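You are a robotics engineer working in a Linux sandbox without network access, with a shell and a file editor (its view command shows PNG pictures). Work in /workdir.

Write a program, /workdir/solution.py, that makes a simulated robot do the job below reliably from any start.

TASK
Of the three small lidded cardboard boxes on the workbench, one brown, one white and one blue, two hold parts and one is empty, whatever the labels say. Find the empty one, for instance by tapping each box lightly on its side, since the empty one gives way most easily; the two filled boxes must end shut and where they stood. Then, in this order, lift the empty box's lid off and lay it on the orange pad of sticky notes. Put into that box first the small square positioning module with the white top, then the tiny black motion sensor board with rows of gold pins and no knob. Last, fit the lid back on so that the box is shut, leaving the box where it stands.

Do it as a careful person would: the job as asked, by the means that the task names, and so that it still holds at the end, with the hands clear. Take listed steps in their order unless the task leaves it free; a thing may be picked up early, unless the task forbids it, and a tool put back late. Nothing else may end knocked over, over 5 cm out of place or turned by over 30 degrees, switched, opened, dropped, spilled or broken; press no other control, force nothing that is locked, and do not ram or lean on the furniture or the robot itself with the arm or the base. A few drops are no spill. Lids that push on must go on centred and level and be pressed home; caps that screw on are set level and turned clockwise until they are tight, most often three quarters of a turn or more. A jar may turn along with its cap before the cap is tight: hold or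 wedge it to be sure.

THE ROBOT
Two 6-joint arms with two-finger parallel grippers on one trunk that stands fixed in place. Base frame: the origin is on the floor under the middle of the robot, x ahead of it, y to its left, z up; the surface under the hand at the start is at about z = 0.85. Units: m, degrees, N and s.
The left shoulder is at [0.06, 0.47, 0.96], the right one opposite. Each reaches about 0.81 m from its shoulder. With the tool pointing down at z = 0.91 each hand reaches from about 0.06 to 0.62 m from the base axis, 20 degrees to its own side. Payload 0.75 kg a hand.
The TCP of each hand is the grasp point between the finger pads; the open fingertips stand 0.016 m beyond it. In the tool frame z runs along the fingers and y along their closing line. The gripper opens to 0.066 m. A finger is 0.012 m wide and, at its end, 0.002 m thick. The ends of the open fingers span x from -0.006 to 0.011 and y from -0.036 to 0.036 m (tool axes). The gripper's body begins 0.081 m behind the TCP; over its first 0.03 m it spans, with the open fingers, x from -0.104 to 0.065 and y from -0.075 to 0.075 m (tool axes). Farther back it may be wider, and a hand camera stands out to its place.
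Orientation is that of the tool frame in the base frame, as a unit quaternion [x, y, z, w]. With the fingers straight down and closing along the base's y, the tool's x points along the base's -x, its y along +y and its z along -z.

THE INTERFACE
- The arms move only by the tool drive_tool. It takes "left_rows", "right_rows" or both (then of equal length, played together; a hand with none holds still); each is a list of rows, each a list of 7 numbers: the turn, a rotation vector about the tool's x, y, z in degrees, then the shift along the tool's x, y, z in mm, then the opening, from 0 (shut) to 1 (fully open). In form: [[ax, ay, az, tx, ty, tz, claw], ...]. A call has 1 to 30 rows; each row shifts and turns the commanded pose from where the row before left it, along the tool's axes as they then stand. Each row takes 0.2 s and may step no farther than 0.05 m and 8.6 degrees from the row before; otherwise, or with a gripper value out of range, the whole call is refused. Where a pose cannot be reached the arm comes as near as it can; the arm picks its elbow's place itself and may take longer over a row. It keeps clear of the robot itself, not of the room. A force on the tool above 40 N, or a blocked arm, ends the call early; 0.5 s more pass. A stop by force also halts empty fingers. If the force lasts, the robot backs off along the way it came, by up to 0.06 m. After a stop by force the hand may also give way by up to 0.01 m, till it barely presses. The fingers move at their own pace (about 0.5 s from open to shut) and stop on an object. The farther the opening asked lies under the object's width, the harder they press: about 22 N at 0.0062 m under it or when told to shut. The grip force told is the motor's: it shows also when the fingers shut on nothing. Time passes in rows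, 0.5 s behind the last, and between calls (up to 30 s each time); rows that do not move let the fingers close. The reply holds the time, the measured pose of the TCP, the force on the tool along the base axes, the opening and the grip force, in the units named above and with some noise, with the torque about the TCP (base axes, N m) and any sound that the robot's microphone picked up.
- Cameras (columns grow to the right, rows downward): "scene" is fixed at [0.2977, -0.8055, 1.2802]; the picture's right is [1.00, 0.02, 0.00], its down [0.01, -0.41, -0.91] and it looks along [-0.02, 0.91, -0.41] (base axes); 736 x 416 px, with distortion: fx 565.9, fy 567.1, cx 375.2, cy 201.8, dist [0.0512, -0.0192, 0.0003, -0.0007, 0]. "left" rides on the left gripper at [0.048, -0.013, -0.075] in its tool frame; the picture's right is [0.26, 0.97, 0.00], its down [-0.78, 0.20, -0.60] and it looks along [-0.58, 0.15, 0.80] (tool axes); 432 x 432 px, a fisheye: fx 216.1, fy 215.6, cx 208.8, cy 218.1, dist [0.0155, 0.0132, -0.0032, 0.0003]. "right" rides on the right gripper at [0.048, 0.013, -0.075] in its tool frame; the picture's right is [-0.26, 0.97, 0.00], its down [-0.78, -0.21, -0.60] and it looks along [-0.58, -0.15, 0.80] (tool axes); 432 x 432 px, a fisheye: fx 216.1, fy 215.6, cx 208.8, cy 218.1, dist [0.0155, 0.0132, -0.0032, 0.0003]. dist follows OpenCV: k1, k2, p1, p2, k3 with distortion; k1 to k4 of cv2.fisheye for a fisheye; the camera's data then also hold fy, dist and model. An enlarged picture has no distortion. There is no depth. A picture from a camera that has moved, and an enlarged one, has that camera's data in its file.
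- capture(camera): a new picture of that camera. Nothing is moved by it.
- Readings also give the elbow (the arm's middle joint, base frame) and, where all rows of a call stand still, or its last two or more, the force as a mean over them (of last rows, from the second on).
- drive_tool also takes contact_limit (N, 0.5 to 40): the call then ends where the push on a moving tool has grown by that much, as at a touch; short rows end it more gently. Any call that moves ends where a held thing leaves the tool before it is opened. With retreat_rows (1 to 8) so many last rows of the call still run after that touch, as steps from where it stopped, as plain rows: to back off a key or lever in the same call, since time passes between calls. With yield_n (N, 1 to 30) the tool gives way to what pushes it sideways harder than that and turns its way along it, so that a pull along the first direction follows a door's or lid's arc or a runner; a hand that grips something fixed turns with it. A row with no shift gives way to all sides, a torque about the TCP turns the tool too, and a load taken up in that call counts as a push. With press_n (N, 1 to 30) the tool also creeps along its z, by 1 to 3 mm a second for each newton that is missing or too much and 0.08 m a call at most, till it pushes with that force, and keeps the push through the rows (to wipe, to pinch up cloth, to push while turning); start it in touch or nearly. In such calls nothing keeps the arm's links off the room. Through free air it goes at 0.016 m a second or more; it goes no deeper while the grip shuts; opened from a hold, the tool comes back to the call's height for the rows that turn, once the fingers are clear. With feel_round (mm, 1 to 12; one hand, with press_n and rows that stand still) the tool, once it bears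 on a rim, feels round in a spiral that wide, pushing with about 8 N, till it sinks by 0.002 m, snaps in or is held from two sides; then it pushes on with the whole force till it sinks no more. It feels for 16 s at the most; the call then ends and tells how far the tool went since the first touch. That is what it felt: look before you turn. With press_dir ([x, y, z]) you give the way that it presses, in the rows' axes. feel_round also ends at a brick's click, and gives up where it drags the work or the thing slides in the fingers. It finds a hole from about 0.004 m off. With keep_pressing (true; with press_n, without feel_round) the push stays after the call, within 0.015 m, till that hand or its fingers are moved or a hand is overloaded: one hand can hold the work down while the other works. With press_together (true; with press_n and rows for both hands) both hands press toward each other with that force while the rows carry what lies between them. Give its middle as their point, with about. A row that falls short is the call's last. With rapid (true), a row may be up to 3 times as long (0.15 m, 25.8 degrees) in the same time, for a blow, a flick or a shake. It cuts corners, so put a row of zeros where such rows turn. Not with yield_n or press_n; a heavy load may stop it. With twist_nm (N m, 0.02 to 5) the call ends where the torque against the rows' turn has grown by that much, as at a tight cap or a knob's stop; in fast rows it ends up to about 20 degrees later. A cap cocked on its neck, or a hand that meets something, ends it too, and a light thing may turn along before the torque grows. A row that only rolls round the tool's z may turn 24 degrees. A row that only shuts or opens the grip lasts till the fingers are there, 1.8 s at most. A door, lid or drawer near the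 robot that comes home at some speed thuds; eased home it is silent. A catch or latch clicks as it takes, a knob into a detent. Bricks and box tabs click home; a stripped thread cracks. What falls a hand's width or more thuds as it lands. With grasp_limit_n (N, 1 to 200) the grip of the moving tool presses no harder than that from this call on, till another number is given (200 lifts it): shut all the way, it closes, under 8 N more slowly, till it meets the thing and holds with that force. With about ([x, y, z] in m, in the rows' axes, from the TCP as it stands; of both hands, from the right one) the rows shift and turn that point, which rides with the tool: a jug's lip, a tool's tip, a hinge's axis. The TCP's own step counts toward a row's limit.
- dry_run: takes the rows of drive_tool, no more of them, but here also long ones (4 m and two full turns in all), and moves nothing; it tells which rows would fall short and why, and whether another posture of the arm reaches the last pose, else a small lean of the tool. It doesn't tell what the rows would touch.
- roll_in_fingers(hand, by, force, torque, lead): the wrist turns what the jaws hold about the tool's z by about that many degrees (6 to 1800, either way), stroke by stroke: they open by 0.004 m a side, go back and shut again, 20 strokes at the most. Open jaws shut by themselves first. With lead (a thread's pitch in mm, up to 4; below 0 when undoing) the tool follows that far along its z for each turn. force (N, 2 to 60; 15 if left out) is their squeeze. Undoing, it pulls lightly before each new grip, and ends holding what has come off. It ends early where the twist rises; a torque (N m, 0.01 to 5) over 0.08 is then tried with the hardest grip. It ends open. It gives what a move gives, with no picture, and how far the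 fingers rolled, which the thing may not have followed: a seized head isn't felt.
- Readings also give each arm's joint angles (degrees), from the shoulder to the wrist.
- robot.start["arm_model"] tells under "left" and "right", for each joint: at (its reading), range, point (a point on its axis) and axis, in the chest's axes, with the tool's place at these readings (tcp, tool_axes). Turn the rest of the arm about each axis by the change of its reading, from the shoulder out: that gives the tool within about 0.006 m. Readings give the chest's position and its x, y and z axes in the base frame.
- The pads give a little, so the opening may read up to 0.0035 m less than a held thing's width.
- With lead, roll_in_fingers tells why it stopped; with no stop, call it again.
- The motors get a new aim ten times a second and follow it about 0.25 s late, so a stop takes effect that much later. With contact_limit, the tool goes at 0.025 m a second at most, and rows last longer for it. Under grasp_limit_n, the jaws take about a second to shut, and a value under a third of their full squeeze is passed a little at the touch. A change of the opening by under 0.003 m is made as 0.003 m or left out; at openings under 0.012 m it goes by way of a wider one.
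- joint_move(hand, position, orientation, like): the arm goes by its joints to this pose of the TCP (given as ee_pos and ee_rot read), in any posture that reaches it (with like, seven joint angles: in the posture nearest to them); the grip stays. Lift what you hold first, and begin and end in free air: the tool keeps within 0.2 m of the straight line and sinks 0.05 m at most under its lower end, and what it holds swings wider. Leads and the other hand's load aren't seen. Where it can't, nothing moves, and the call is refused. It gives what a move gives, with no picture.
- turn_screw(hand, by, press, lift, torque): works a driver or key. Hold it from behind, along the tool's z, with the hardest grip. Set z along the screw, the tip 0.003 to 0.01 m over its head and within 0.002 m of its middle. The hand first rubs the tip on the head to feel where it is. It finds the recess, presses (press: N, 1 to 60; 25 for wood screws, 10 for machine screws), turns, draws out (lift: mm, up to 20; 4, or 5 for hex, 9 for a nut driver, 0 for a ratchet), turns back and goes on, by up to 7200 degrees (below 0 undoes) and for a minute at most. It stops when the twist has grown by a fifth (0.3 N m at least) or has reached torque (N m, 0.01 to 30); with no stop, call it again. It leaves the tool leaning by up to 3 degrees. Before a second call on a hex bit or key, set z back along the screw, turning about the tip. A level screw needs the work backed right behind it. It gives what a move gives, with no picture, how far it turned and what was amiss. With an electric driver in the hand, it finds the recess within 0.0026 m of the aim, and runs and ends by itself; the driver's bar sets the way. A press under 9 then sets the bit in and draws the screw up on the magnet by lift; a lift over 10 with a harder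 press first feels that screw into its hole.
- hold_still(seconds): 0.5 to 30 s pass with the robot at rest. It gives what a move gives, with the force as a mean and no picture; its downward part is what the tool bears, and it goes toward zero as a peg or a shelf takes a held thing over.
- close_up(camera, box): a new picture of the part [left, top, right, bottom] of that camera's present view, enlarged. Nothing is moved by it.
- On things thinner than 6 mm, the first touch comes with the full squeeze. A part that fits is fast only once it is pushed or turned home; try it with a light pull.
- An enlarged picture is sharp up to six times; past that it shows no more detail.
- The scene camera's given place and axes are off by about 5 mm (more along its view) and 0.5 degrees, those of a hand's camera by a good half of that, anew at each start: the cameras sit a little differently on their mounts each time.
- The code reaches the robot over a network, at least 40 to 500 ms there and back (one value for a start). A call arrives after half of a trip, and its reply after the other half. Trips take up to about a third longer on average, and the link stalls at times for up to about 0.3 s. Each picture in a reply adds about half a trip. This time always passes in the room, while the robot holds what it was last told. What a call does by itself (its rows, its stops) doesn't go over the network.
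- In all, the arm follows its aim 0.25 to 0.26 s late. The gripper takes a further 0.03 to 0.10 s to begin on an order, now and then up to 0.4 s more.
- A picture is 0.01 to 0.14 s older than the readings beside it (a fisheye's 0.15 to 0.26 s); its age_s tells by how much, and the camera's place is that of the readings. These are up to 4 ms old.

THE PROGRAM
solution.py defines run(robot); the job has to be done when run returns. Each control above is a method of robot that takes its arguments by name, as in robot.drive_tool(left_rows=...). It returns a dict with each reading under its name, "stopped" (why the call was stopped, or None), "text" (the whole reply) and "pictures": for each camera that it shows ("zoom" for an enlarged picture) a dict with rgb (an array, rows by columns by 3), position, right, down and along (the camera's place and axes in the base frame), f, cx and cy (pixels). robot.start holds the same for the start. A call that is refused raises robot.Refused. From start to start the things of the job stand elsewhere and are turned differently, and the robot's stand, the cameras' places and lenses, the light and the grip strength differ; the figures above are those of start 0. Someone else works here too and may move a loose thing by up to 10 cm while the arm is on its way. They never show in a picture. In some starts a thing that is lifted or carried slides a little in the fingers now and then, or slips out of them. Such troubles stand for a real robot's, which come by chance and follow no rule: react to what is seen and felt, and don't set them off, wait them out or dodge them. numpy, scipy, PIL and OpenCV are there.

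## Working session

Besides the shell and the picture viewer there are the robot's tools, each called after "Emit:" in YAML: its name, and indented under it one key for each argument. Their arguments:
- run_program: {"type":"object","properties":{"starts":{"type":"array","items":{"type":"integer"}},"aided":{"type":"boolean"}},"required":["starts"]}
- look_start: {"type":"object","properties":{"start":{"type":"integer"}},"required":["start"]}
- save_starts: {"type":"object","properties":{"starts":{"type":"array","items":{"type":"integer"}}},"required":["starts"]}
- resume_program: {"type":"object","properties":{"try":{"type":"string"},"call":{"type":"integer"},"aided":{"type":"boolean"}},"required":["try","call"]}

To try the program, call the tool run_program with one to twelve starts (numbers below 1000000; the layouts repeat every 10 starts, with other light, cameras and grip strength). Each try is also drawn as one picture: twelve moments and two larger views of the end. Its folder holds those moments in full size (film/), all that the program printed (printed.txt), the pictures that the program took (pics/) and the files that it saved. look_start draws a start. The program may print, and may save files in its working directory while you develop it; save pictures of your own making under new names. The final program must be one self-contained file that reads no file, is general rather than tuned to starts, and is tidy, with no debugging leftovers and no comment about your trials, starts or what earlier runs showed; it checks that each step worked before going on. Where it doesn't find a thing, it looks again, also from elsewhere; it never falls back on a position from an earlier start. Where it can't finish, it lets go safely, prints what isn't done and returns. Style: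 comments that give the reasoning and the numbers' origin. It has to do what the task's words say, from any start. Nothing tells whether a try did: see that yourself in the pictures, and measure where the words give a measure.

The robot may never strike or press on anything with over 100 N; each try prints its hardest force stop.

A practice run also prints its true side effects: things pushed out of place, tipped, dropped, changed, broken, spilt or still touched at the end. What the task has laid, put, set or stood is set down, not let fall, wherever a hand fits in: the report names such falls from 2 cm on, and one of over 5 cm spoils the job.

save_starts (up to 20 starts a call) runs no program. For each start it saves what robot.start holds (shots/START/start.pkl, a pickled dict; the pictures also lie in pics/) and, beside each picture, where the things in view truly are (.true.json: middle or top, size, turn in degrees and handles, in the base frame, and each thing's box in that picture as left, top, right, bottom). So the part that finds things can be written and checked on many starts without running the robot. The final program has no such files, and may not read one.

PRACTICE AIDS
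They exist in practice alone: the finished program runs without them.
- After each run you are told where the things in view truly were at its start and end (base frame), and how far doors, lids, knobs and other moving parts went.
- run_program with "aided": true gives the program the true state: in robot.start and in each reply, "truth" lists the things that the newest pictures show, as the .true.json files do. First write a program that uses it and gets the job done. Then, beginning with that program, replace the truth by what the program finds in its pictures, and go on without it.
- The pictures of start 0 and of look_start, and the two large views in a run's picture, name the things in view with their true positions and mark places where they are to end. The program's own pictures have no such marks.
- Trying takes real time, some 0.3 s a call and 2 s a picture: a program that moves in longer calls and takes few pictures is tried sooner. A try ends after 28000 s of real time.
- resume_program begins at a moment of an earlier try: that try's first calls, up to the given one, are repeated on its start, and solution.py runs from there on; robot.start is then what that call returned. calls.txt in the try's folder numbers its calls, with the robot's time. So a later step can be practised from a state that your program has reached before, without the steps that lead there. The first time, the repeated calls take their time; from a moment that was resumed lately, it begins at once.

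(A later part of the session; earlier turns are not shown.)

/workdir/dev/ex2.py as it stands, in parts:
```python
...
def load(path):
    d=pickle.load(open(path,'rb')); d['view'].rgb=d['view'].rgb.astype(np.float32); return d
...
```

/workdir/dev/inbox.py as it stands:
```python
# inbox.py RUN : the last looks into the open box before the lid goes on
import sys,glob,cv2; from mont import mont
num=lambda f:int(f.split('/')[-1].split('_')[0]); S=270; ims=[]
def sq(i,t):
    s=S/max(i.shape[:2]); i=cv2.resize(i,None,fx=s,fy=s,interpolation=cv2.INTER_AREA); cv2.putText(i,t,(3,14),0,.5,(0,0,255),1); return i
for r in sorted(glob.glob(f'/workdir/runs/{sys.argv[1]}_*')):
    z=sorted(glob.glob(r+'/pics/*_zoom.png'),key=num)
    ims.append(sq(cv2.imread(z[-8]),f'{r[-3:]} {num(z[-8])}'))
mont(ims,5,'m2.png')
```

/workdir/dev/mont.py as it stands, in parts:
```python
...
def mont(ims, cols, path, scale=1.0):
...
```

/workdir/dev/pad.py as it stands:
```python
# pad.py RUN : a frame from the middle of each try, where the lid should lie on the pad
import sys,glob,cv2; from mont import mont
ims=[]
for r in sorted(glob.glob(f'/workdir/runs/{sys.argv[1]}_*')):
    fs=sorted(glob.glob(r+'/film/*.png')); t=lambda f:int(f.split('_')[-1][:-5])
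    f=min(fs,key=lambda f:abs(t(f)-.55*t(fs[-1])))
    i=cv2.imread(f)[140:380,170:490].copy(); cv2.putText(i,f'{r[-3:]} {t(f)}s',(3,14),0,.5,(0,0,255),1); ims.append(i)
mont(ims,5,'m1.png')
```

Emit:
run_program:
  starts: [292,293,294,295,296,297,298,299,300,301]

```text
start 292: the program ran to its end; ended at 613 s after 386 calls; force stops 0; side effects: none; picture: runs/086_start292/film.png
truly, at the start (base frame, m): box lid middle [0.38, -0.039, 0.869], turned -90.0 degrees; sticky notes middle [0.312, -0.309, 0.855], turned 141.0 degrees; positioning module middle [0.434, -0.06, 0.853], turned 85.0 degrees; parts box middle [0.38, -0.039, 0.861], turned -90.0 degrees; motion sensor board middle [0.426, -0.271, 0.856], turned 142.0 degrees; probe lead middle [0.542, 0.524, 0.857]; probe lead middle [0.61, 0.495, 0.86]; test probe middle [0.615, 0.365, 0.857], turned -90.0 degrees; servo plug middle [0.573, -0.186, 0.853], turned 0.0 degrees; soldering iron middle [0.629, -0.425, 0.891], turned 0.0 degrees; box lid middle [0.25, -0.039, 0.869], turned -90.0 degrees; meter dial middle [0.69, 0.55, 0.89], turned to -60.0 degrees (shut -60.0, open 60.0); test probe middle [0.665, 0.365, 0.857], turned -90.0 degrees; parts box middle [0.25, -0.039, 0.861], turned -90.0 degrees; header board middle [0.63, -0.295, 0.858], turned -90.0 degrees; brass tip cleaner middle [0.56, -0.51, 0.863], turned -90.0 degrees
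truly, at the end (base frame, m): box lid middle [0.38, -0.04, 0.869], turned -91.0 degrees; sticky notes middle [0.312, -0.309, 0.855], turned 141.0 degrees; parts box middle [0.381, -0.039, 0.861], turned -91.0 degrees; motion sensor board middle [0.382, -0.052, 0.858], turned 89.0 degrees; probe lead middle [0.542, 0.524, 0.857]; brass tip cleaner middle [0.56, -0.51, 0.863], turned -90.0 degrees; solder wire middle [0.538, -0.602, 0.876]; iron cord middle [0.552, -0.582, 0.857]; solder spool middle [0.57, -0.605, 0.888], turned to -0.0 degrees (shut 0.0, open 360.0); box lid middle [0.28, 0.121, 0.869], turned -90.0 degrees; soldering iron middle [0.629, -0.425, 0.891], turned 0.0 degrees; parts box middle [0.28, 0.121, 0.861], turned -90.0 degrees; solder reel stand middle [0.57, -0.605, 0.874], turned -90.0 degrees; probe lead middle [0.61, 0.495, 0.86]; test probe middle [0.615, 0.365, 0.857], turned -90.0 degrees; red lead middle [0.503, 0.145, 0.865]
truly, parts that move: meter dial turns from -60 (shut) to 60 (open) degrees: -60 at the start, -60 to -60 on the way, -60 at the end; solder spool turns from 0 (shut) to 360 (open) degrees: -0 at the start, -0 to -0 on the way, -0 at the end; encoder knob turns from 0 (shut) to 360 (open) degrees: 0 at the start, 0 to 0 on the way, 0 at the end; servo tester switch turns from -12 (shut) to 12 (open) degrees: -12 at the start, -12 to -12 on the way, -12 at the end; servo tester dial turns from -90 (shut) to 90 (open) degrees: 0 at the start, 0 to 0 on the way, 0 at the end
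The white box is empty.
Trouble: the right arm was stopped: stopped in row 14 (right hand): the held thing left the tool; the commanded pose is now the measured one.
Done: both parts are in the white box, and all three boxes are shut.

start 293: the program ran to its end; ended at 551 s after 345 calls; force stops 0; side effects: none; picture: runs/086_start293/film.png
truly, at the start (base frame, m): box lid middle [0.38, 0.044, 0.869], turned -90.0 degrees; sticky notes middle [0.256, -0.132, 0.855], turned -22.0 degrees; positioning module middle [0.328, 0.102, 0.853], turned 42.0 degrees; parts box middle [0.38, 0.044, 0.861], turned -90.0 degrees; motion sensor board middle [0.392, -0.116, 0.856], turned -65.0 degrees; box lid middle [0.25, 0.044, 0.869], turned -90.0 degrees; parts box middle [0.25, 0.044, 0.861], turned -90.0 degrees; box lid middle [0.28, 0.204, 0.869], turned -90.0 degrees; parts box middle [0.28, 0.204, 0.861], turned -90.0 degrees; black lead middle [0.499, -0.083, 0.864]; red lead middle [0.503, 0.095, 0.865]; encoder knob middle [0.509, -0.031, 0.875], turned to 0.0 degrees (shut 0.0, open 360.0); rotary encoder middle [0.513, -0.031, 0.859], turned -87.0 degrees; display module middle [0.513, 0.016, 0.854], turned -88.0 degrees; protective film middle [0.513, 0.012, 0.86], turned -88.0 degrees; charger board middle [0.516, -0.01, 0.854], turned -89.0 degrees
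truly, at the end (base frame, m): box lid middle [0.38, 0.045, 0.869], turned -90.0 degrees; sticky notes middle [0.256, -0.132, 0.855], turned -22.0 degrees; positioning module middle [0.381, 0.055, 0.855], turned 0.0 degrees; parts box middle [0.38, 0.045, 0.861], turned -90.0 degrees; motion sensor board middle [0.384, 0.028, 0.858], turned 3.0 degrees; box lid middle [0.28, 0.204, 0.869], turned -90.0 degrees; parts box middle [0.28, 0.204, 0.861], turned -90.0 degrees; probe lead middle [0.542, 0.474, 0.857]; brass tip cleaner middle [0.56, -0.56, 0.863], turned -90.0 degrees; solder wire middle [0.538, -0.652, 0.876]; soldering iron middle [0.629, -0.475, 0.891], turned 0.0 degrees; iron cord middle [0.551, -0.632, 0.857]; probe lead middle [0.61, 0.445, 0.86]; solder spool middle [0.57, -0.655, 0.888], turned to -0.0 degrees (shut 0.0, open 360.0); solder reel stand middle [0.57, -0.655, 0.874], turned -90.0 degrees; test probe middle [0.615, 0.315, 0.857], turned -90.0 degrees
truly, parts that move: encoder knob turns from 0 (shut) to 360 (open) degrees: 0 at the start, 0 to 0 on the way, 0 at the end; solder spool turns from 0 (shut) to 360 (open) degrees: -0 at the start, -0 to -0 on the way, -0 at the end; plus contact spring slides from 0 (shut) to 2 (open) mm: -0 at the start, -0 to -0 on the way, -0 at the end; servo tester switch turns from -12 (shut) to 12 (open) degrees: -12 at the start, -12 to -12 on the way, -12 at the end; servo tester dial turns from -90 (shut) to 90 (open) degrees: 0 at the start, 0 to 0 on the way, 0 at the end; meter dial turns from -60 (shut) to 60 (open) degrees: -60 at the start, -60 to -60 on the way, -60 at the end
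The white box is empty.
Done: both parts are in the white box, and all three boxes are shut.

start 294: the program ran to its end; ended at 397 s after 262 calls; force stops 0; side effects: none; picture: runs/086_start294/film.png
truly, at the start (base frame, m): 
truly, at the end (base frame, m): box lid middle [0.378, 0.111, 0.869], turned -91.0 degrees; sticky notes middle [0.315, -0.007, 0.855], turned -66.0 degrees; positioning module middle [0.38, 0.1, 0.855], turned 179.0 degrees; parts box middle [0.378, 0.111, 0.861], turned -91.0 degrees; motion sensor board middle [0.38, 0.128, 0.858], turned 179.0 degrees; box lid middle [0.28, 0.271, 0.869], turned -90.0 degrees; parts box middle [0.28, 0.271, 0.861], turned -90.0 degrees; probe lead middle [0.542, 0.424, 0.857]; brass tip cleaner middle [0.56, -0.61, 0.863], turned -90.0 degrees; soldering iron middle [0.629, -0.525, 0.891], turned 0.0 degrees; box lid middle [0.25, 0.111, 0.869], turned -90.0 degrees; parts box middle [0.25, 0.111, 0.861], turned -90.0 degrees; header board middle [0.63, -0.395, 0.858], turned -90.0 degrees; iron cord middle [0.551, -0.682, 0.857]; solder spool middle [0.57, -0.705, 0.888], turned to -0.0 degrees (shut 0.0, open 360.0); test probe middle [0.615, 0.265, 0.857], turned -90.0 degrees
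truly, parts that move: solder spool turns from 0 (shut) to 360 (open) degrees: -0 at the start, -0 to -0 on the way, -0 at the end; encoder knob turns from 0 (shut) to 360 (open) degrees: 0 at the start, 0 to 0 on the way, 0 at the end
The white box is empty.
Done: both parts are in the white box, and all three boxes are shut.

start 295: the program ran to its end; ended at 993 s after 665 calls; force stops 0; side effects: none; picture: runs/086_start295/film.png
truly, at the start (base frame, m): box lid middle [0.38, -0.055, 0.869], turned -90.0 degrees; sticky notes middle [0.239, -0.156, 0.855], turned -21.0 degrees; positioning module middle [0.329, 0.006, 0.853], turned 70.0 degrees; parts box middle [0.38, -0.055, 0.861], turned -90.0 degrees; motion sensor board middle [0.421, -0.284, 0.856], turned -56.0 degrees; box lid middle [0.28, 0.105, 0.869], turned -90.0 degrees; parts box middle [0.28, 0.105, 0.861], turned -90.0 degrees; box lid middle [0.25, -0.055, 0.869], turned -90.0 degrees; parts box middle [0.25, -0.055, 0.861], turned -90.0 degrees; encoder knob middle [0.509, 0.019, 0.875], turned to 0.0 degrees (shut 0.0, open 360.0); black lead middle [0.499, -0.033, 0.864]; rotary encoder middle [0.513, 0.019, 0.859], turned -87.0 degrees; display module middle [0.513, 0.066, 0.854], turned -88.0 degrees; charger board middle [0.516, 0.04, 0.854], turned -89.0 degrees; red lead middle [0.503, 0.145, 0.865]; soldering iron middle [0.629, -0.425, 0.891], turned 0.0 degrees
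truly, at the end (base frame, m): box lid middle [0.382, -0.063, 0.869], turned -91.0 degrees; sticky notes middle [0.239, -0.156, 0.855], turned -21.0 degrees; parts box middle [0.382, -0.062, 0.861], turned -91.0 degrees; probe lead middle [0.542, 0.524, 0.857]; brass tip cleaner middle [0.56, -0.51, 0.863], turned -90.0 degrees; iron cord middle [0.551, -0.582, 0.857]; solder spool middle [0.57, -0.605, 0.888], turned to -0.0 degrees (shut 0.0, open 360.0); soldering iron middle [0.629, -0.425, 0.891], turned 0.0 degrees; solder reel stand middle [0.57, -0.605, 0.874], turned -90.0 degrees; probe lead middle [0.61, 0.495, 0.86]; box lid middle [0.283, 0.11, 0.869], turned -98.0 degrees; parts box middle [0.282, 0.11, 0.861], turned -97.0 degrees; test probe middle [0.615, 0.365, 0.857], turned -90.0 degrees; iron rest middle [0.657, -0.425, 0.876], turned -90.0 degrees; red lead middle [0.503, 0.145, 0.865]; header board middle [0.63, -0.295, 0.858], turned -90.0 degrees
truly, parts that move: encoder knob turns from 0 (shut) to 360 (open) degrees: 0 at the start, 0 to 0 on the way, 0 at the end; servo tester switch turns from -12 (shut) to 12 (open) degrees: -12 at the start, -12 to -12 on the way, -12 at the end; servo tester dial turns from -90 (shut) to 90 (open) degrees: 0 at the start, 0 to 0 on the way, 0 at the end; solder spool turns from 0 (shut) to 360 (open) degrees: -0 at the start, -0 to -0 on the way, -0 at the end; meter dial turns from -60 (shut) to 60 (open) degrees: -60 at the start, -60 to -60 on the way, -60 at the end
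The white box is empty.
Trouble: the positioning module is not where it was expected.
Trouble: the positioning module does not go into the white box.
Trouble: the positioning module does not go into the white box.
Trouble: the positioning module does not go into the white box.
Trouble: the brown box is 35 mm from where it stood.
Trouble: the brown lid is not where it was expected.
Done: both parts are in the white box, and all three boxes are shut.

start 296: the program ran to its end; ended at 418 s after 271 calls; force stops 0; side effects: none; picture: runs/086_start296/film.png
truly, at the start (base frame, m): box lid middle [0.38, 0.191, 0.869], turned -90.0 degrees; sticky notes middle [0.305, 0.008, 0.855], turned -172.0 degrees; positioning module middle [0.421, 0.283, 0.853], turned -79.0 degrees; parts box middle [0.38, 0.191, 0.861], turned -90.0 degrees; motion sensor board middle [0.407, 0.111, 0.856], turned 137.0 degrees; box lid middle [0.28, 0.351, 0.869], turned -90.0 degrees; parts box middle [0.28, 0.351, 0.861], turned -90.0 degrees; probe lead middle [0.542, 0.474, 0.857]; box lid middle [0.25, 0.191, 0.869], turned -90.0 degrees; parts box middle [0.25, 0.191, 0.861], turned -90.0 degrees; encoder knob middle [0.509, -0.031, 0.875], turned to 0.0 degrees (shut 0.0, open 360.0); test probe middle [0.615, 0.315, 0.857], turned -90.0 degrees; probe lead middle [0.61, 0.445, 0.86]; black lead middle [0.499, -0.083, 0.864]; rotary encoder middle [0.513, -0.031, 0.859], turned -87.0 degrees; display module middle [0.513, 0.016, 0.854], turned -88.0 degrees
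truly, at the end (base frame, m): box lid middle [0.38, 0.191, 0.869], turned -91.0 degrees; sticky notes middle [0.305, 0.008, 0.855], turned -172.0 degrees; positioning module middle [0.382, 0.179, 0.855], turned -91.0 degrees; parts box middle [0.381, 0.19, 0.861], turned -91.0 degrees; motion sensor board middle [0.381, 0.203, 0.858], turned 89.0 degrees; box lid middle [0.28, 0.351, 0.869], turned -90.0 degrees; parts box middle [0.28, 0.351, 0.861], turned -90.0 degrees; box lid middle [0.25, 0.191, 0.869], turned -90.0 degrees; probe lead middle [0.542, 0.474, 0.857]; parts box middle [0.25, 0.191, 0.861], turned -90.0 degrees; brass tip cleaner middle [0.56, -0.56, 0.863], turned -90.0 degrees; soldering iron middle [0.629, -0.475, 0.891], turned 0.0 degrees; solder wire middle [0.538, -0.652, 0.876]; iron cord middle [0.551, -0.632, 0.857]; probe lead middle [0.61, 0.445, 0.86]; solder spool middle [0.57, -0.655, 0.888], turned to -0.0 degrees (shut 0.0, open 360.0)
truly, parts that move: encoder knob turns from 0 (shut) to 360 (open) degrees: 0 at the start, 0 to 0 on the way, 0 at the end; solder spool turns from 0 (shut) to 360 (open) degrees: -0 at the start, -0 to -0 on the way, -0 at the end
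The white box is empty.
Done: both parts are in the white box, and all three boxes are shut.

start 297: the program ran to its end; ended at 566 s after 297 calls; force stops 0; side effects: none; picture: runs/086_start297/film.png
truly, at the start (base frame, m): 
truly, at the end (base frame, m): box lid middle [0.38, 0.238, 0.869], turned -90.0 degrees; sticky notes middle [0.238, -0.037, 0.855], turned -9.0 degrees; positioning module middle [0.378, 0.222, 0.855], turned 46.0 degrees; parts box middle [0.38, 0.238, 0.861], turned -90.0 degrees; motion sensor board middle [0.379, 0.255, 0.858], turned 0.0 degrees; box lid middle [0.28, 0.397, 0.869], turned -90.0 degrees; parts box middle [0.28, 0.397, 0.861], turned -90.0 degrees; box lid middle [0.25, 0.237, 0.869], turned -90.0 degrees; parts box middle [0.25, 0.237, 0.861], turned -90.0 degrees; probe lead middle [0.542, 0.524, 0.857]; brass tip cleaner middle [0.56, -0.51, 0.863], turned -90.0 degrees; solder wire middle [0.538, -0.602, 0.876]; iron cord middle [0.551, -0.582, 0.857]; solder spool middle [0.57, -0.605, 0.888], turned to -0.0 degrees (shut 0.0, open 360.0); soldering iron middle [0.629, -0.425, 0.891], turned 0.0 degrees; solder reel stand middle [0.57, -0.605, 0.874], turned -90.0 degrees
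truly, parts that move: servo tester switch turns from -12 (shut) to 12 (open) degrees: -12 at the start, -12 to -12 on the way, -12 at the end; servo tester dial turns from -90 (shut) to 90 (open) degrees: 0 at the start, 0 to 0 on the way, 0 at the end; solder spool turns from 0 (shut) to 360 (open) degrees: -0 at the start, -0 to -0 on the way, -0 at the end; encoder knob turns from 0 (shut) to 360 (open) degrees: 0 at the start, 0 to 0 on the way, 0 at the end
The white box is empty.
Trouble: the left arm was stopped: stopped in row 6 (left hand): the held thing left the tool; the commanded pose is now the measured one.
Done: both parts are in the white box, and all three boxes are shut.

start 298: the program ran to its end; ended at 436 s after 289 calls; force stops 0; side effects: none; picture: runs/086_start298/film.png
truly, at the start (base frame, m): box lid middle [0.38, 0.195, 0.869], turned -90.0 degrees; sticky notes middle [0.293, 0.091, 0.855], turned -40.0 degrees; positioning module middle [0.418, 0.274, 0.853], turned 63.0 degrees; parts box middle [0.38, 0.195, 0.861], turned -90.0 degrees; motion sensor board middle [0.433, 0.158, 0.856], turned -56.0 degrees; box lid middle [0.28, 0.355, 0.869], turned -90.0 degrees; brass tip cleaner middle [0.56, -0.56, 0.863], turned -90.0 degrees; soldering iron middle [0.629, -0.475, 0.891], turned 0.0 degrees; parts box middle [0.28, 0.355, 0.861], turned -90.0 degrees; solder wire middle [0.538, -0.652, 0.876]; iron cord middle [0.552, -0.632, 0.857]; solder spool middle [0.57, -0.655, 0.888], turned to -0.0 degrees (shut 0.0, open 360.0); solder reel stand middle [0.57, -0.655, 0.874], turned -90.0 degrees; header board middle [0.63, -0.345, 0.858], turned -90.0 degrees; iron rest middle [0.657, -0.475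, 0.876], turned -90.0 degrees; probe lead middle [0.542, 0.474, 0.857]
truly, at the end (base frame, m): box lid middle [0.38, 0.196, 0.869], turned -90.0 degrees; sticky notes middle [0.293, 0.091, 0.855], turned -40.0 degrees; positioning module middle [0.378, 0.208, 0.855], turned 91.0 degrees; parts box middle [0.381, 0.195, 0.861], turned -90.0 degrees; motion sensor board middle [0.382, 0.178, 0.858], turned 1.0 degrees; box lid middle [0.28, 0.355, 0.869], turned -90.0 degrees; parts box middle [0.28, 0.355, 0.861], turned -90.0 degrees; box lid middle [0.25, 0.195, 0.869], turned -90.0 degrees; parts box middle [0.25, 0.195, 0.861], turned -90.0 degrees; probe lead middle [0.542, 0.474, 0.857]; brass tip cleaner middle [0.56, -0.56, 0.863], turned -90.0 degrees; solder wire middle [0.538, -0.652, 0.876]; soldering iron middle [0.629, -0.475, 0.891], turned 0.0 degrees; iron cord middle [0.552, -0.632, 0.857]; probe lead middle [0.61, 0.445, 0.86]; solder spool middle [0.57, -0.655, 0.888], turned to -0.0 degrees (shut 0.0, open 360.0)
truly, parts that move: solder spool turns from 0 (shut) to 360 (open) degrees: -0 at the start, -0 to -0 on the way, -0 at the end; encoder knob turns from 0 (shut) to 360 (open) degrees: 0 at the start, 0 to 0 on the way, 0 at the end; servo tester switch turns from -12 (shut) to 12 (open) degrees: -12 at the start, -12 to -12 on the way, -12 at the end; servo tester dial turns from -90 (shut) to 90 (open) degrees: 0 at the start, 0 to 0 on the way, 0 at the end
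The white box is empty.
Done: both parts are in the white box, and all three boxes are shut.

start 299: the program ran to its end; ended at 639 s after 351 calls; force stops 0; side effects: none; picture: runs/086_start299/film.png
truly, at the start (base frame, m): box lid middle [0.38, -0.19, 0.869], turned -90.0 degrees; sticky notes middle [0.239, -0.439, 0.855], turned -57.0 degrees; positioning module middle [0.434, -0.073, 0.853], turned 37.0 degrees; parts box middle [0.38, -0.19, 0.861], turned -90.0 degrees; motion sensor board middle [0.351, -0.277, 0.856], turned 148.0 degrees; probe lead middle [0.542, 0.424, 0.857]; box lid middle [0.25, -0.19, 0.869], turned -90.0 degrees; parts box middle [0.25, -0.19, 0.861], turned -90.0 degrees; probe lead middle [0.61, 0.395, 0.86]; meter dial middle [0.69, 0.45, 0.89], turned to -60.0 degrees (shut -60.0, open 60.0); servo plug middle [0.573, -0.286, 0.853], turned 0.0 degrees; black lead middle [0.499, -0.133, 0.864]; hot plate switch middle [0.641, 0.647, 0.877], turned to -12.0 degrees (shut -12.0, open 12.0); test probe middle [0.615, 0.265, 0.857], turned -90.0 degrees; multimeter middle [0.696, 0.45, 0.873], turned -90.0 degrees; servo lead middle [0.561, -0.167, 0.856]
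truly, at the end (base frame, m): box lid middle [0.379, -0.192, 0.869], turned -90.0 degrees; sticky notes middle [0.239, -0.439, 0.855], turned -57.0 degrees; parts box middle [0.379, -0.191, 0.861], turned -90.0 degrees; box lid middle [0.25, -0.19, 0.869], turned -90.0 degrees; probe lead middle [0.542, 0.424, 0.857]; parts box middle [0.25, -0.19, 0.861], turned -90.0 degrees; brass tip cleaner middle [0.56, -0.61, 0.863], turned -90.0 degrees; soldering iron middle [0.629, -0.525, 0.891], turned 0.0 degrees; probe lead middle [0.61, 0.395, 0.86]; servo plug middle [0.573, -0.286, 0.853], turned 0.0 degrees; header board middle [0.63, -0.395, 0.858], turned -90.0 degrees; iron cord middle [0.552, -0.682, 0.857]; solder spool middle [0.57, -0.705, 0.888], turned to -0.0 degrees (shut 0.0, open 360.0); test probe middle [0.615, 0.265, 0.857], turned -90.0 degrees; solder reel stand middle [0.57, -0.705, 0.874], turned -90.0 degrees; iron rest middle [0.657, -0.525, 0.876], turned -90.0 degrees
truly, parts that move: meter dial turns from -60 (shut) to 60 (open) degrees: -60 at the start, -60 to -60 on the way, -60 at the end; hot plate switch turns from -12 (shut) to 12 (open) degrees: -12 at the start, -12 to -12 on the way, -12 at the end; servo tester switch turns from -12 (shut) to 12 (open) degrees: -12 at the start, -12 to -12 on the way, -12 at the end; solder spool turns from 0 (shut) to 360 (open) degrees: -0 at the start, -0 to -0 on the way, -0 at the end; encoder knob turns from 0 (shut) to 360 (open) degrees: 0 at the start, 0 to 0 on the way, 0 at the end; servo tester dial turns from -90 (shut) to 90 (open) degrees: 0 at the start, 0 to 0 on the way, 0 at the end
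The white box is empty.
Trouble: the right arm was stopped: stopped in row 16 (right hand): the held thing left the tool; the commanded pose is now the measured one.
Done: both parts are in the white box, and all three boxes are shut.

start 300: the program ran to its end; ended at 585 s after 319 calls; force stops 0; side effects: none; picture: runs/086_start300/film.png
truly, at the start (base frame, m): box lid middle [0.43, -0.017, 0.869], turned -90.0 degrees; sticky notes middle [0.384, -0.257, 0.855], turned 122.0 degrees; positioning module middle [0.415, 0.071, 0.853], turned 20.0 degrees; parts box middle [0.43, -0.017, 0.861], turned -90.0 degrees; motion sensor board middle [0.426, -0.13, 0.856], turned 70.0 degrees; box lid middle [0.33, 0.143, 0.869], turned -90.0 degrees; box lid middle [0.3, -0.017, 0.869], turned -90.0 degrees; parts box middle [0.33, 0.143, 0.861], turned -90.0 degrees; parts box middle [0.3, -0.017, 0.861], turned -90.0 degrees; encoder knob middle [0.559, 0.019, 0.875], turned to 0.0 degrees (shut 0.0, open 360.0); red lead middle [0.553, 0.145, 0.865]; servo plug middle [0.623, -0.186, 0.853], turned 0.0 degrees; black lead middle [0.549, -0.033, 0.864]; display module middle [0.563, 0.066, 0.854], turned -88.0 degrees; rotary encoder middle [0.563, 0.019, 0.859], turned -87.0 degrees; charger board middle [0.566, 0.04, 0.854], turned -89.0 degrees
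truly, at the end (base frame, m): box lid middle [0.429, -0.017, 0.869], turned -90.0 degrees; sticky notes middle [0.384, -0.257, 0.855], turned 122.0 degrees; positioning module middle [0.43, -0.033, 0.855], turned 1.0 degrees; parts box middle [0.43, -0.016, 0.861], turned -90.0 degrees; motion sensor board middle [0.431, 0.003, 0.858], turned 95.0 degrees; box lid middle [0.33, 0.143, 0.869], turned -90.0 degrees; parts box middle [0.33, 0.143, 0.861], turned -90.0 degrees; probe lead middle [0.592, 0.524, 0.857]; brass tip cleaner middle [0.61, -0.51, 0.863], turned -90.0 degrees; iron cord middle [0.602, -0.582, 0.857]; solder spool middle [0.62, -0.605, 0.888], turned to -0.0 degrees (shut 0.0, open 360.0); soldering iron middle [0.679, -0.425, 0.891], turned 0.0 degrees; solder reel stand middle [0.62, -0.605, 0.874], turned -90.0 degrees; probe lead middle [0.66, 0.495, 0.86]; test probe middle [0.665, 0.365, 0.857], turned -90.0 degrees
truly, parts that move: encoder knob turns from 0 (shut) to 360 (open) degrees: 0 at the start, 0 to 0 on the way, 0 at the end; solder spool turns from 0 (shut) to 360 (open) degrees: -0 at the start, -0 to -0 on the way, -0 at the end; servo tester switch turns from -12 (shut) to 12 (open) degrees: -12 at the start, -12 to -12 on the way, -12 at the end; servo tester dial turns from -90 (shut) to 90 (open) degrees: 0 at the start, 0 to 0 on the way, 0 at the end
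The white box is empty.
Done: both parts are in the white box, and all three boxes are shut.

start 301: the program ran to its end; ended at 946 s after 628 calls; force stops 0; side effects: none; picture: runs/086_start301/film.png
truly, at the start (base frame, m): 
truly, at the end (base frame, m): box lid middle [0.379, 0.036, 0.869], turned -90.0 degrees; sticky notes middle [0.293, -0.118, 0.855], turned 145.0 degrees; positioning module middle [0.379, 0.022, 0.855], turned -179.0 degrees; parts box middle [0.38, 0.036, 0.861], turned -89.0 degrees; motion sensor board middle [0.38, 0.053, 0.858], turned 91.0 degrees; box lid middle [0.28, 0.199, 0.869], turned -90.0 degrees; parts box middle [0.28, 0.199, 0.861], turned -90.0 degrees; probe lead middle [0.542, 0.474, 0.857]; brass tip cleaner middle [0.56, -0.56, 0.863], turned -90.0 degrees; soldering iron middle [0.629, -0.475, 0.891], turned 0.0 degrees; iron cord middle [0.552, -0.632, 0.857]; probe lead middle [0.61, 0.445, 0.86]; solder spool middle [0.57, -0.655, 0.888], turned to -0.0 degrees (shut 0.0, open 360.0); solder reel stand middle [0.57, -0.655, 0.874], turned -90.0 degrees; test probe middle [0.615, 0.315, 0.857], turned -90.0 degrees; header board middle [0.63, -0.345, 0.858], turned -90.0 degrees
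truly, parts that move: encoder knob turns from 0 (shut) to 360 (open) degrees: 0 at the start, 0 to 0 on the way, 0 at the end; meter dial turns from -60 (shut) to 60 (open) degrees: -60 at the start, -60 to -60 on the way, -60 at the end; solder spool turns from 0 (shut) to 360 (open) degrees: -0 at the start, -0 to -0 on the way, -0 at the end; plus contact spring slides from 0 (shut) to 2 (open) mm: -0 at the start, -0 to -0 on the way, -0 at the end; servo tester switch turns from -12 (shut) to 12 (open) degrees: -12 at the start, -12 to -12 on the way, -12 at the end; servo tester dial turns from -90 (shut) to 90 (open) degrees: 0 at the start, 0 to 0 on the way, 0 at the end
Trouble: the right arm was stopped: stopped in row 6 (right hand): the held thing left the tool; the commanded pose is now the measured one.
The white box is empty.
Trouble: the white lid does not sit right on the pad of sticky notes.
Trouble: the right arm was stopped: stopped in row 5 (right hand): the held thing left the tool; the commanded pose is now the measured one.
Trouble: the white lid does not sit right on the pad of sticky notes.
Trouble: the white lid does not sit right on the pad of sticky notes.
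Trouble: the left arm was stopped: stopped in row 5 (left hand): the held thing left the tool; the commanded pose is now the measured one.
Trouble: the white lid does not sit right on the white box.
Done: both parts are in the white box, and all three boxes are shut.
```

```bash
cd /workdir/dev; python3 inbox.py 086; python3 pad.py 086; ls ../runs/086_start295 ../runs/086_start295/film; head -c 1500 ../runs/086_start295/calls.txt; cat ../runs/086_start295/printed.txt
```

```text
../runs/086_start295:
calls.txt
film
film.png
pics
printed.txt
solution.py

../runs/086_start295/film:
00_0s.png
01_44s.png
02_91s.png
03_130s.png
04_183s.png
05_256s.png
06_322s.png
07_446s.png
08_616s.png
09_766s.png
10_896s.png
11_993s.png
1 2.0 s joint_move
2 3.3 s joint_move
3 5.5 s drive_tool
4 6.3 s drive_tool
5 7.2 s joint_move
6 8.0 s joint_move
7 8.1 s close_up
8 8.2 s close_up
9 12.6 s drive_tool
10 13.4 s drive_tool
11 13.5 s capture
12 14.1 s close_up
13 15.2 s close_up
14 22.5 s drive_tool
15 23.3 s drive_tool
16 23.4 s close_up
17 27.1 s drive_tool
18 27.9 s drive_tool
19 28.0 s close_up
20 35.6 s drive_tool
21 36.8 s drive_tool
22 37.6 s drive_tool
23 38.5 s joint_move
24 39.3 s joint_move
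25 39.4 s close_up
26 39.6 s close_up
27 43.9 s drive_tool
28 44.7 s drive_tool
29 44.8 s capture
30 45.4 s close_up
31 50.9 s drive_tool
32 51.7 s drive_tool
33 51.8 s close_up
34 54.5 s drive_tool
35 55.3 s drive_tool
36 55.4 s close_up
37 60.7 s drive_tool
38 61.5 s drive_tool
39 62.3 s joint_move
40 63.2 s joint_move
41 67.4 s drive_tool
42 68.2 s drive_tool
43 68.3 s capture
44 68.9 s close_up
45 69.9 s close_up
46 71.0 s close_up
47 72.1 s close_up
48 77.2 s close_up
49 77.8 s close_up
50 78.4 s close_up
51 79.3 s close_up
52 79.6 s close_up
53 80.0 s close_up
54 80.3 s close_up
55 84.8 s drive_tool
56 85.6 s drive_tool
57 86.4 s joint_move
58 87.2 s joint_move
59 91.5 s drive_tool
60 92.2 s drive_tool
61 92.4 s capture
62 92.9 s close_up
63 93.9 s close_up
64 94.8 s close_up
65 98.5 s close_up
66 98.7 s close_up
67 99.1 s close_up
68 99.5 s close_up
69 99.8 s close_up
70 100.2 s close_up
71 104.6 s drive_tool
72 105.4 s drive_tool
73 106.2 s joint_move
74 107.0 s joint_move
75 110.5 s drive_tool
76 111.3 sThe white box is empty.
Trouble: the positioning module is not where it was expected.
Trouble: the positioning module does not go into the white box.
Trouble: the positioning module does not go into the white box.
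Trouble: the positioning module does not go into the white box.
Trouble: the brown box is 35 mm from where it stood.
Trouble: the brown lid is not where it was expected.
Done: both parts are in the white box, and all three boxes are shut.
```

View /workdir/runs/086_start295/film.png

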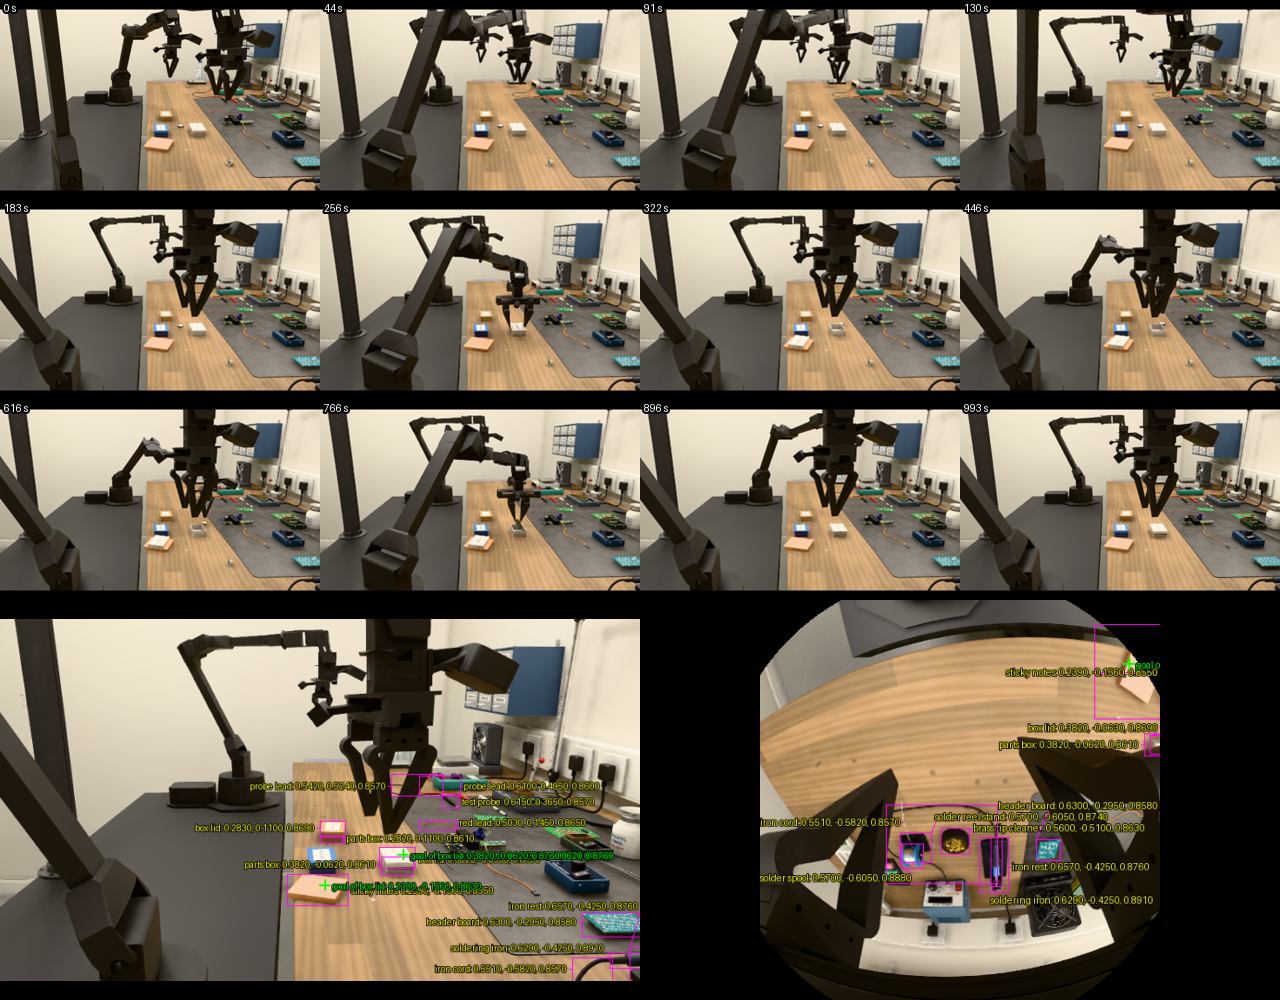

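```bash
cd /workdir/dev && R=../runs/086_start295; ls $R/pics | grep -v json | awk -F_ '$1>150' | tr '\n' ' ' | head -c 3000; echo; grep -n "close_up\|capture" $R/calls.txt | awk '{print $1,$2}' | sed 's/.*://' | tr '\n' ';' | tail -c 1800; cat vw.py | head -30; cat mont.py
```

```text
154_right.png 155_zoom.png 156_zoom.png 158_zoom.png 161_zoom.png 169_zoom.png 170_left.png 171_zoom.png 173_zoom.png 174_zoom.png 175_zoom.png 185_zoom.png 189_zoom.png 203_zoom.png 206_zoom.png 207_zoom.png 211_zoom.png 212_zoom.png 226_zoom.png 236_zoom.png 237_left.png 238_zoom.png 253_zoom.png 256_zoom.png 278_zoom.png 282_zoom.png 283_zoom.png 334_zoom.png 338_zoom.png 352_zoom.png 355_zoom.png 356_zoom.png 393_zoom.png 396_zoom.png 414_zoom.png 417_zoom.png 418_zoom.png 464_zoom.png 468_zoom.png 495_zoom.png 498_zoom.png 499_zoom.png 529_zoom.png 535_zoom.png 538_zoom.png 550_zoom.png 553_zoom.png 554_zoom.png 580_zoom.png 585_zoom.png 589_zoom.png 603_zoom.png 606_zoom.png 607_zoom.png 610_zoom.png 611_zoom.png 637_zoom.png 640_zoom.png 641_zoom.png 651_left.png 652_zoom.png 656_zoom.png 657_zoom.png 670_zoom.png 673_zoom.png 689_zoom.png 692_zoom.png 711_zoom.png 
7 8.1;8 8.2;11 13.5;12 14.1;13 15.2;16 23.4;19 28.0;25 39.4;26 39.6;29 44.8;30 45.4;33 51.8;36 55.4;43 68.3;44 68.9;45 69.9;46 71.0;47 72.1;48 77.2;49 77.8;50 78.4;51 79.3;52 79.6;53 80.0;54 80.3;61 92.4;62 92.9;63 93.9;64 94.8;65 98.5;66 98.7;67 99.1;68 99.5;69 99.8;70 100.2;77 111.4;78 112.0;79 113.0;80 116.0;81 116.4;82 116.8;83 117.1;84 117.4;91 127.8;92 128.4;93 129.5;94 132.5;95 132.9;102 142.9;109 152.8;110 153.4;111 154.4;112 155.4;119 169.8;120 170.4;121 171.4;122 172.5;123 173.7;130 191.1;131 191.8;132 194.0;133 195.5;136 201.8;143 216.1;144 217.4;145 218.2;146 219.6;147 220.9;148 222.1;157 239.9;160 243.7;173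 263.5;176 268.8;177 269.0;180 273.7;181 273.9;194 292.6;203 308.6;204 309.7;205 309.9;219 332.6;222 337.6;242 368.2;246 374.8;247 376.6;294 446.9;298 452.7;311 473.4;314 479.6;315 481.0;350 536.8;353 540.2;370 564.6;373 570.0;374 571.7;418 637.5;422 641.7;448 677.2;451 683.1;452 684.7;480 726.7;486 735.9;489 739.3;501 756.7;504 763.0;505 763.3;530 798.7;535 805.4;538 809.0;552 829.4;555 834.2;556 834.5;559 838.1;560 838.3;585 876.0;588 880.2;589 880.4;599 895.5;600 896.1;603 900.3;604 900.5;617 920.8;620 924.8;635 948.1;638 951.9;657 979.9;# helpers: load kept views; draw poses
import pickle,sys,glob,cv2,numpy as np
import lib; from lib import *
from mont import mont
def unpack(d): return {a:(Pose(b[1],b[2]) if isinstance(b,tuple) and len(b)==3 and isinstance(b[0],str) else b) for a,b in d.items()}
def load(path):
    d,k=pickle.load(open(path,'rb')); v=View.__new__(View); v.__dict__.update(unpack(d)); v.rgb=v.rgb.astype(np.float32); return v,unpack(k)
def draw(v,poses,size=LID,S=640):
    i=v.rgb[...,::-1].astype(np.uint8).copy()
    cs,_=cv2.findContours(v.hidden,cv2.RETR_LIST,cv2.CHAIN_APPROX_NONE); cv2.drawContours(i,cs,-1,(0,255,0),1)
    for p,c in poses:
        if p is None: continue
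        for z in (0,-size[2]): cv2.polylines(i,[(v.project(p(corners(size,z)))*8).astype(np.int32)],True,c,1,cv2.LINE_AA,3)
    s=S/max(i.shape[:2]); return cv2.resize(i,None,fx=s,fy=s,interpolation=cv2.INTER_AREA)
import cv2, numpy as np, sys
def mont(ims, cols, path, scale=1.0):
    h=max(i.shape[0] for i in ims); w=max(i.shape[1] for i in ims)
    rows=(len(ims)+cols-1)//cols
    M=np.zeros((rows*h,cols*w,3),np.uint8)
    for k,i in enumerate(ims):
        if i.ndim==2: i=cv2.cvtColor(i,cv2.COLOR_GRAY2BGR)
        M[(k//cols)*h:(k//cols)*h+i.shape[0],(k%cols)*w:(k%cols)*w+i.shape[1]]=i
    if scale!=1: M=cv2.resize(M,None,fx=scale,fy=scale,interpolation=cv2.INTER_AREA if scale<1 else cv2.INTER_CUBIC)
    cv2.imwrite(path,M)
if __name__=='__main__':
    mont([cv2.imread(p) for p in sys.argv[4:]],int(sys.argv[2]),sys.argv[1],float(sys.argv[3]))
```

```bash
cd /workdir/dev && cat > pz.py <<'E'
# pz.py RUNDIR out size cols n1 n2 ... : montage of numbered pictures
import sys,glob,cv2; from mont import mont
R,out,S,cols=sys.argv[1],sys.argv[2],int(sys.argv[3]),int(sys.argv[4]); ims=[]
for n in sys.argv[5:]:
    i=cv2.imread(glob.glob(f'/workdir/runs/{R}/pics/{int(n):03d}_*.png')[0]); s=S/max(i.shape[:2])
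    i=cv2.resize(i,None,fx=s,fy=s,interpolation=cv2.INTER_AREA); cv2.putText(i,n,(3,14),0,.5,(0,0,255),1); ims.append(i)
mont(ims,cols,out)
E
python3 pz.py 086_start295 m3.png 260 6 161 169 236 237 238 253 256 278 282 283 334 338 352 355 356 393 396 414 417 418 464 468 495 498 499 529 651 652 656 657; python3 - <<'E'
import json,numpy as np,glob
for n in (253,256,278,282,283,334,338,352,355,356,393,396,414,417,418,464,468,495,498,499,529):
    j=json.load(open(glob.glob(f'/workdir/runs/086_start295/pics/{n:03d}_*.json')[0]))
    print(n,{k:np.round(j[k],3).tolist() for k in ('position','along')})
E
```

```text
253 {'position': [0.381, 0.063, 1.002], 'along': [0.49, -0.191, -0.85]}
256 {'position': [0.388, 0.05, 0.976], 'along': [0.493, -0.187, -0.85]}
278 {'position': [0.382, 0.04, 0.989], 'along': [0.481, -0.155, -0.863]}
282 {'position': [0.368, -0.011, 0.979], 'along': [0.615, -0.316, -0.723]}
283 {'position': [0.368, -0.011, 0.98], 'along': [0.615, -0.316, -0.722]}
334 {'position': [0.365, 0.031, 0.989], 'along': [0.643, -0.092, -0.76]}
338 {'position': [0.366, 0.034, 0.969], 'along': [0.638, -0.08, -0.766]}
352 {'position': [0.368, 0.035, 0.985], 'along': [0.635, -0.067, -0.77]}
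355 {'position': [0.352, -0.028, 0.978], 'along': [0.741, -0.04, -0.67]}
356 {'position': [0.352, -0.028, 0.978], 'along': [0.741, -0.04, -0.67]}
393 {'position': [0.374, 0.037, 0.989], 'along': [0.603, -0.121, -0.789]}
396 {'position': [0.378, 0.043, 0.97], 'along': [0.6, -0.124, -0.79]}
414 {'position': [0.38, 0.042, 0.986], 'along': [0.601, -0.123, -0.79]}
417 {'position': [0.362, -0.023, 0.977], 'along': [0.705, -0.11, -0.701]}
418 {'position': [0.362, -0.023, 0.978], 'along': [0.705, -0.11, -0.701]}
464 {'position': [0.38, 0.04, 0.99], 'along': [0.614, -0.105, -0.782]}
468 {'position': [0.379, 0.044, 0.964], 'along': [0.616, -0.11, -0.78]}
495 {'position': [0.381, 0.042, 0.986], 'along': [0.626, -0.114, -0.772]}
498 {'position': [0.357, -0.029, 0.978], 'along': [0.735, -0.102, -0.671]}
499 {'position': [0.357, -0.029, 0.978], 'along': [0.735, -0.102, -0.671]}
529 {'position': [0.379, -0.074, 0.998], 'along': [0.005, 0.599, -0.801]}
```

View /workdir/dev/m3.png

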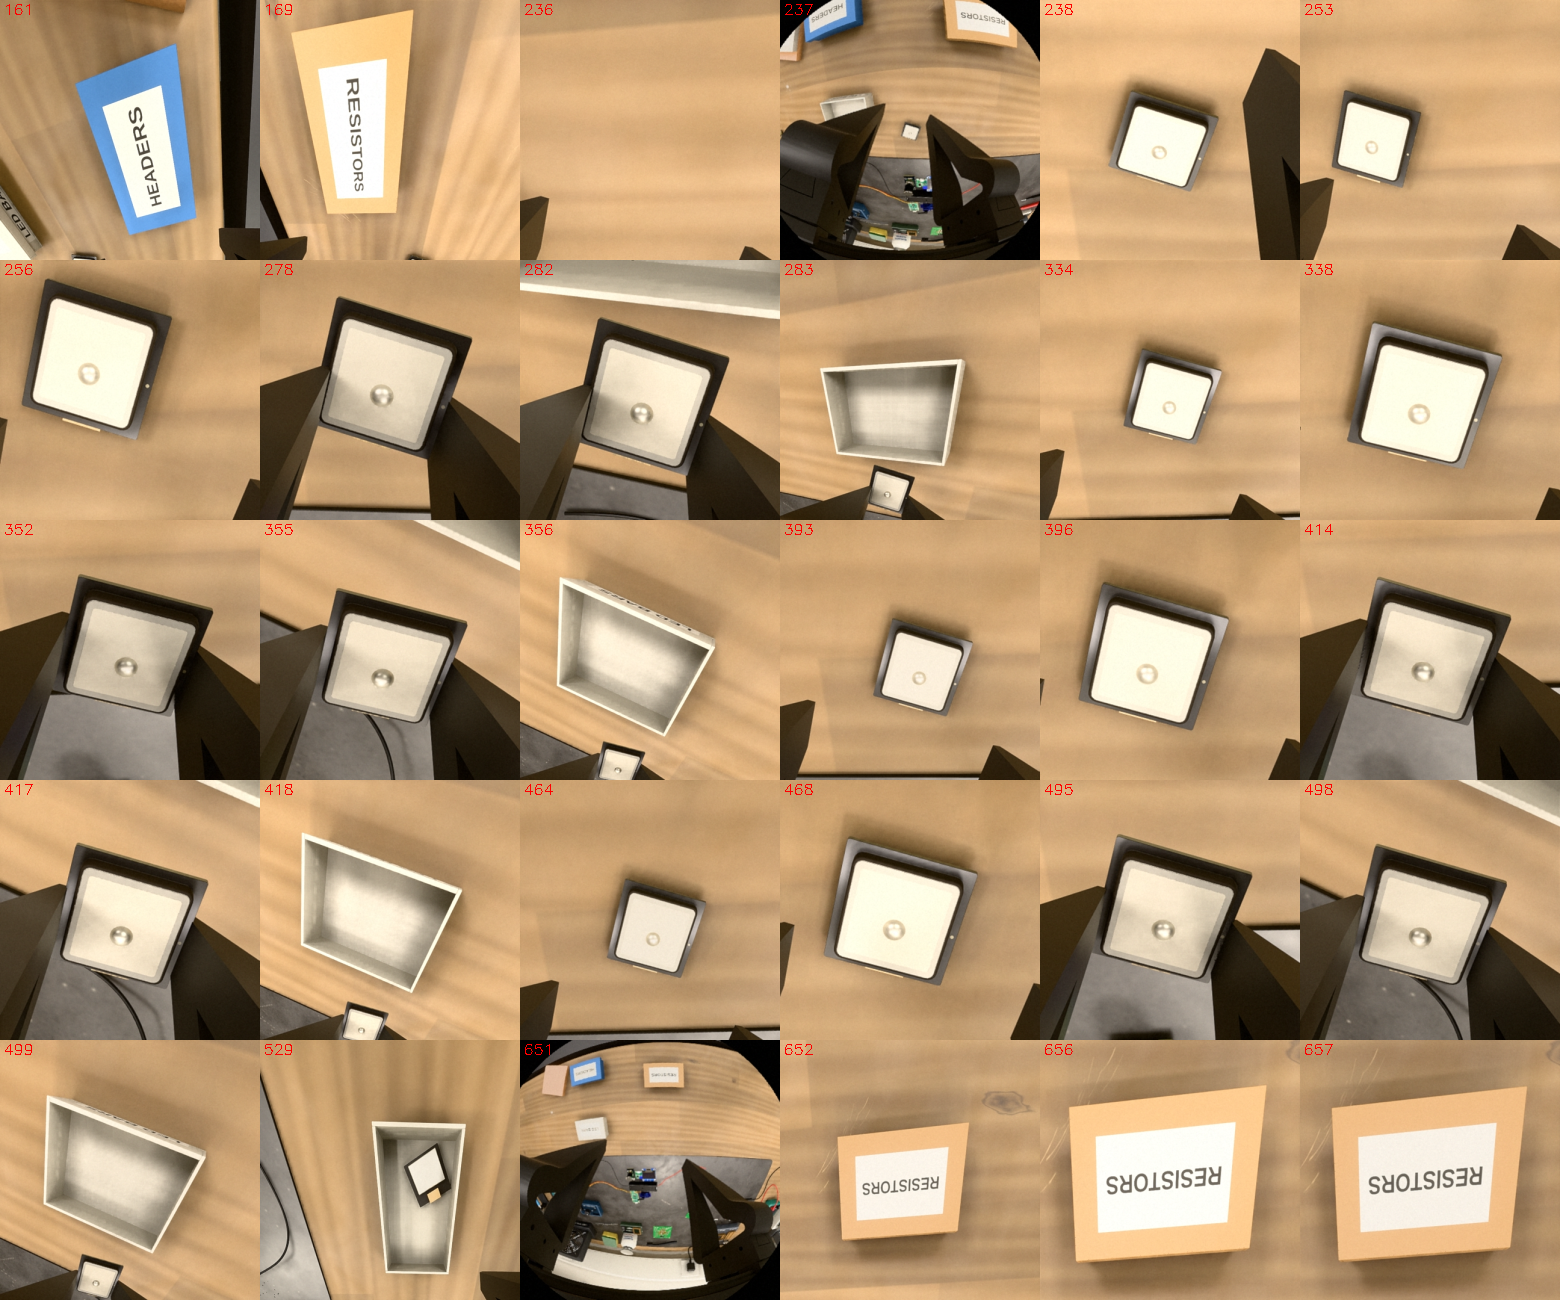

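```bash
cd /workdir/dev && python3 pz.py 086_start295 m3.png 260 6 161 169 170 171 173 174 175 637 640 641 651 652 656 657 670 673 689 692 711; python3 - <<'E'
import json,numpy as np,glob
for n in (161,169,170,171,173,174,175,637,640,641,651,652,656,657,670,673,689,692,711):
    j=json.load(open(glob.glob(f'/workdir/runs/086_start295/pics/{n:03d}_*.json')[0]))
    print(n,{k:np.round(j[k],3).tolist() for k in ('position','along')})
import cv2
from mont import mont
ims=[]
for f in sorted(glob.glob('/workdir/runs/086_start295/film/*.png')):
    i=cv2.imread(f); h,w=i.shape[:2]
    i=cv2.resize(i[200:340,320:520],None,fx=2,fy=2,interpolation=cv2.INTER_CUBIC); cv2.putText(i,f.split('_')[-1],(3,14),0,.5,(0,0,255),1); ims.append(i)
mont(ims,4,'m4.png')
E
```

```text
161 {'position': [0.241, -0.061, 1.001], 'along': [0.145, 0.566, -0.811]}
169 {'position': [0.294, 0.11, 0.987], 'along': [-0.122, -0.715, -0.689]}
170 {'position': [0.295, 0.11, 0.987], 'along': [-0.122, -0.715, -0.688]}
171 {'position': [0.295, 0.11, 0.987], 'along': [-0.122, -0.715, -0.688]}
173 {'position': [0.295, 0.11, 0.987], 'along': [-0.121, -0.715, -0.688]}
174 {'position': [0.295, 0.11, 0.987], 'along': [-0.121, -0.716, -0.688]}
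175 {'position': [0.295, 0.11, 0.987], 'along': [-0.121, -0.716, -0.688]}
637 {'position': [0.368, -0.109, 0.991], 'along': [0.172, 0.568, -0.805]}
640 {'position': [0.241, -0.062, 1.0], 'along': [0.143, 0.569, -0.81]}
641 {'position': [0.241, -0.062, 1.0], 'along': [0.143, 0.569, -0.81]}
651 {'position': [0.332, 0.094, 1.14], 'along': [0.515, -0.127, -0.848]}
652 {'position': [0.332, 0.094, 1.14], 'along': [0.515, -0.127, -0.848]}
656 {'position': [0.332, 0.095, 1.14], 'along': [0.516, -0.128, -0.847]}
657 {'position': [0.332, 0.095, 1.14], 'along': [0.516, -0.128, -0.847]}
670 {'position': [0.34, 0.099, 0.991], 'along': [0.129, -0.594, -0.794]}
673 {'position': [0.254, 0.124, 0.985], 'along': [0.17, -0.596, -0.785]}
689 {'position': [0.33, 0.121, 0.987], 'along': [0.174, -0.596, -0.784]}
692 {'position': [0.26, 0.126, 0.983], 'along': [0.164, -0.596, -0.786]}
711 {'position': [0.27, 0.147, 0.987], 'along': [0.1, -0.614, -0.783]}
```

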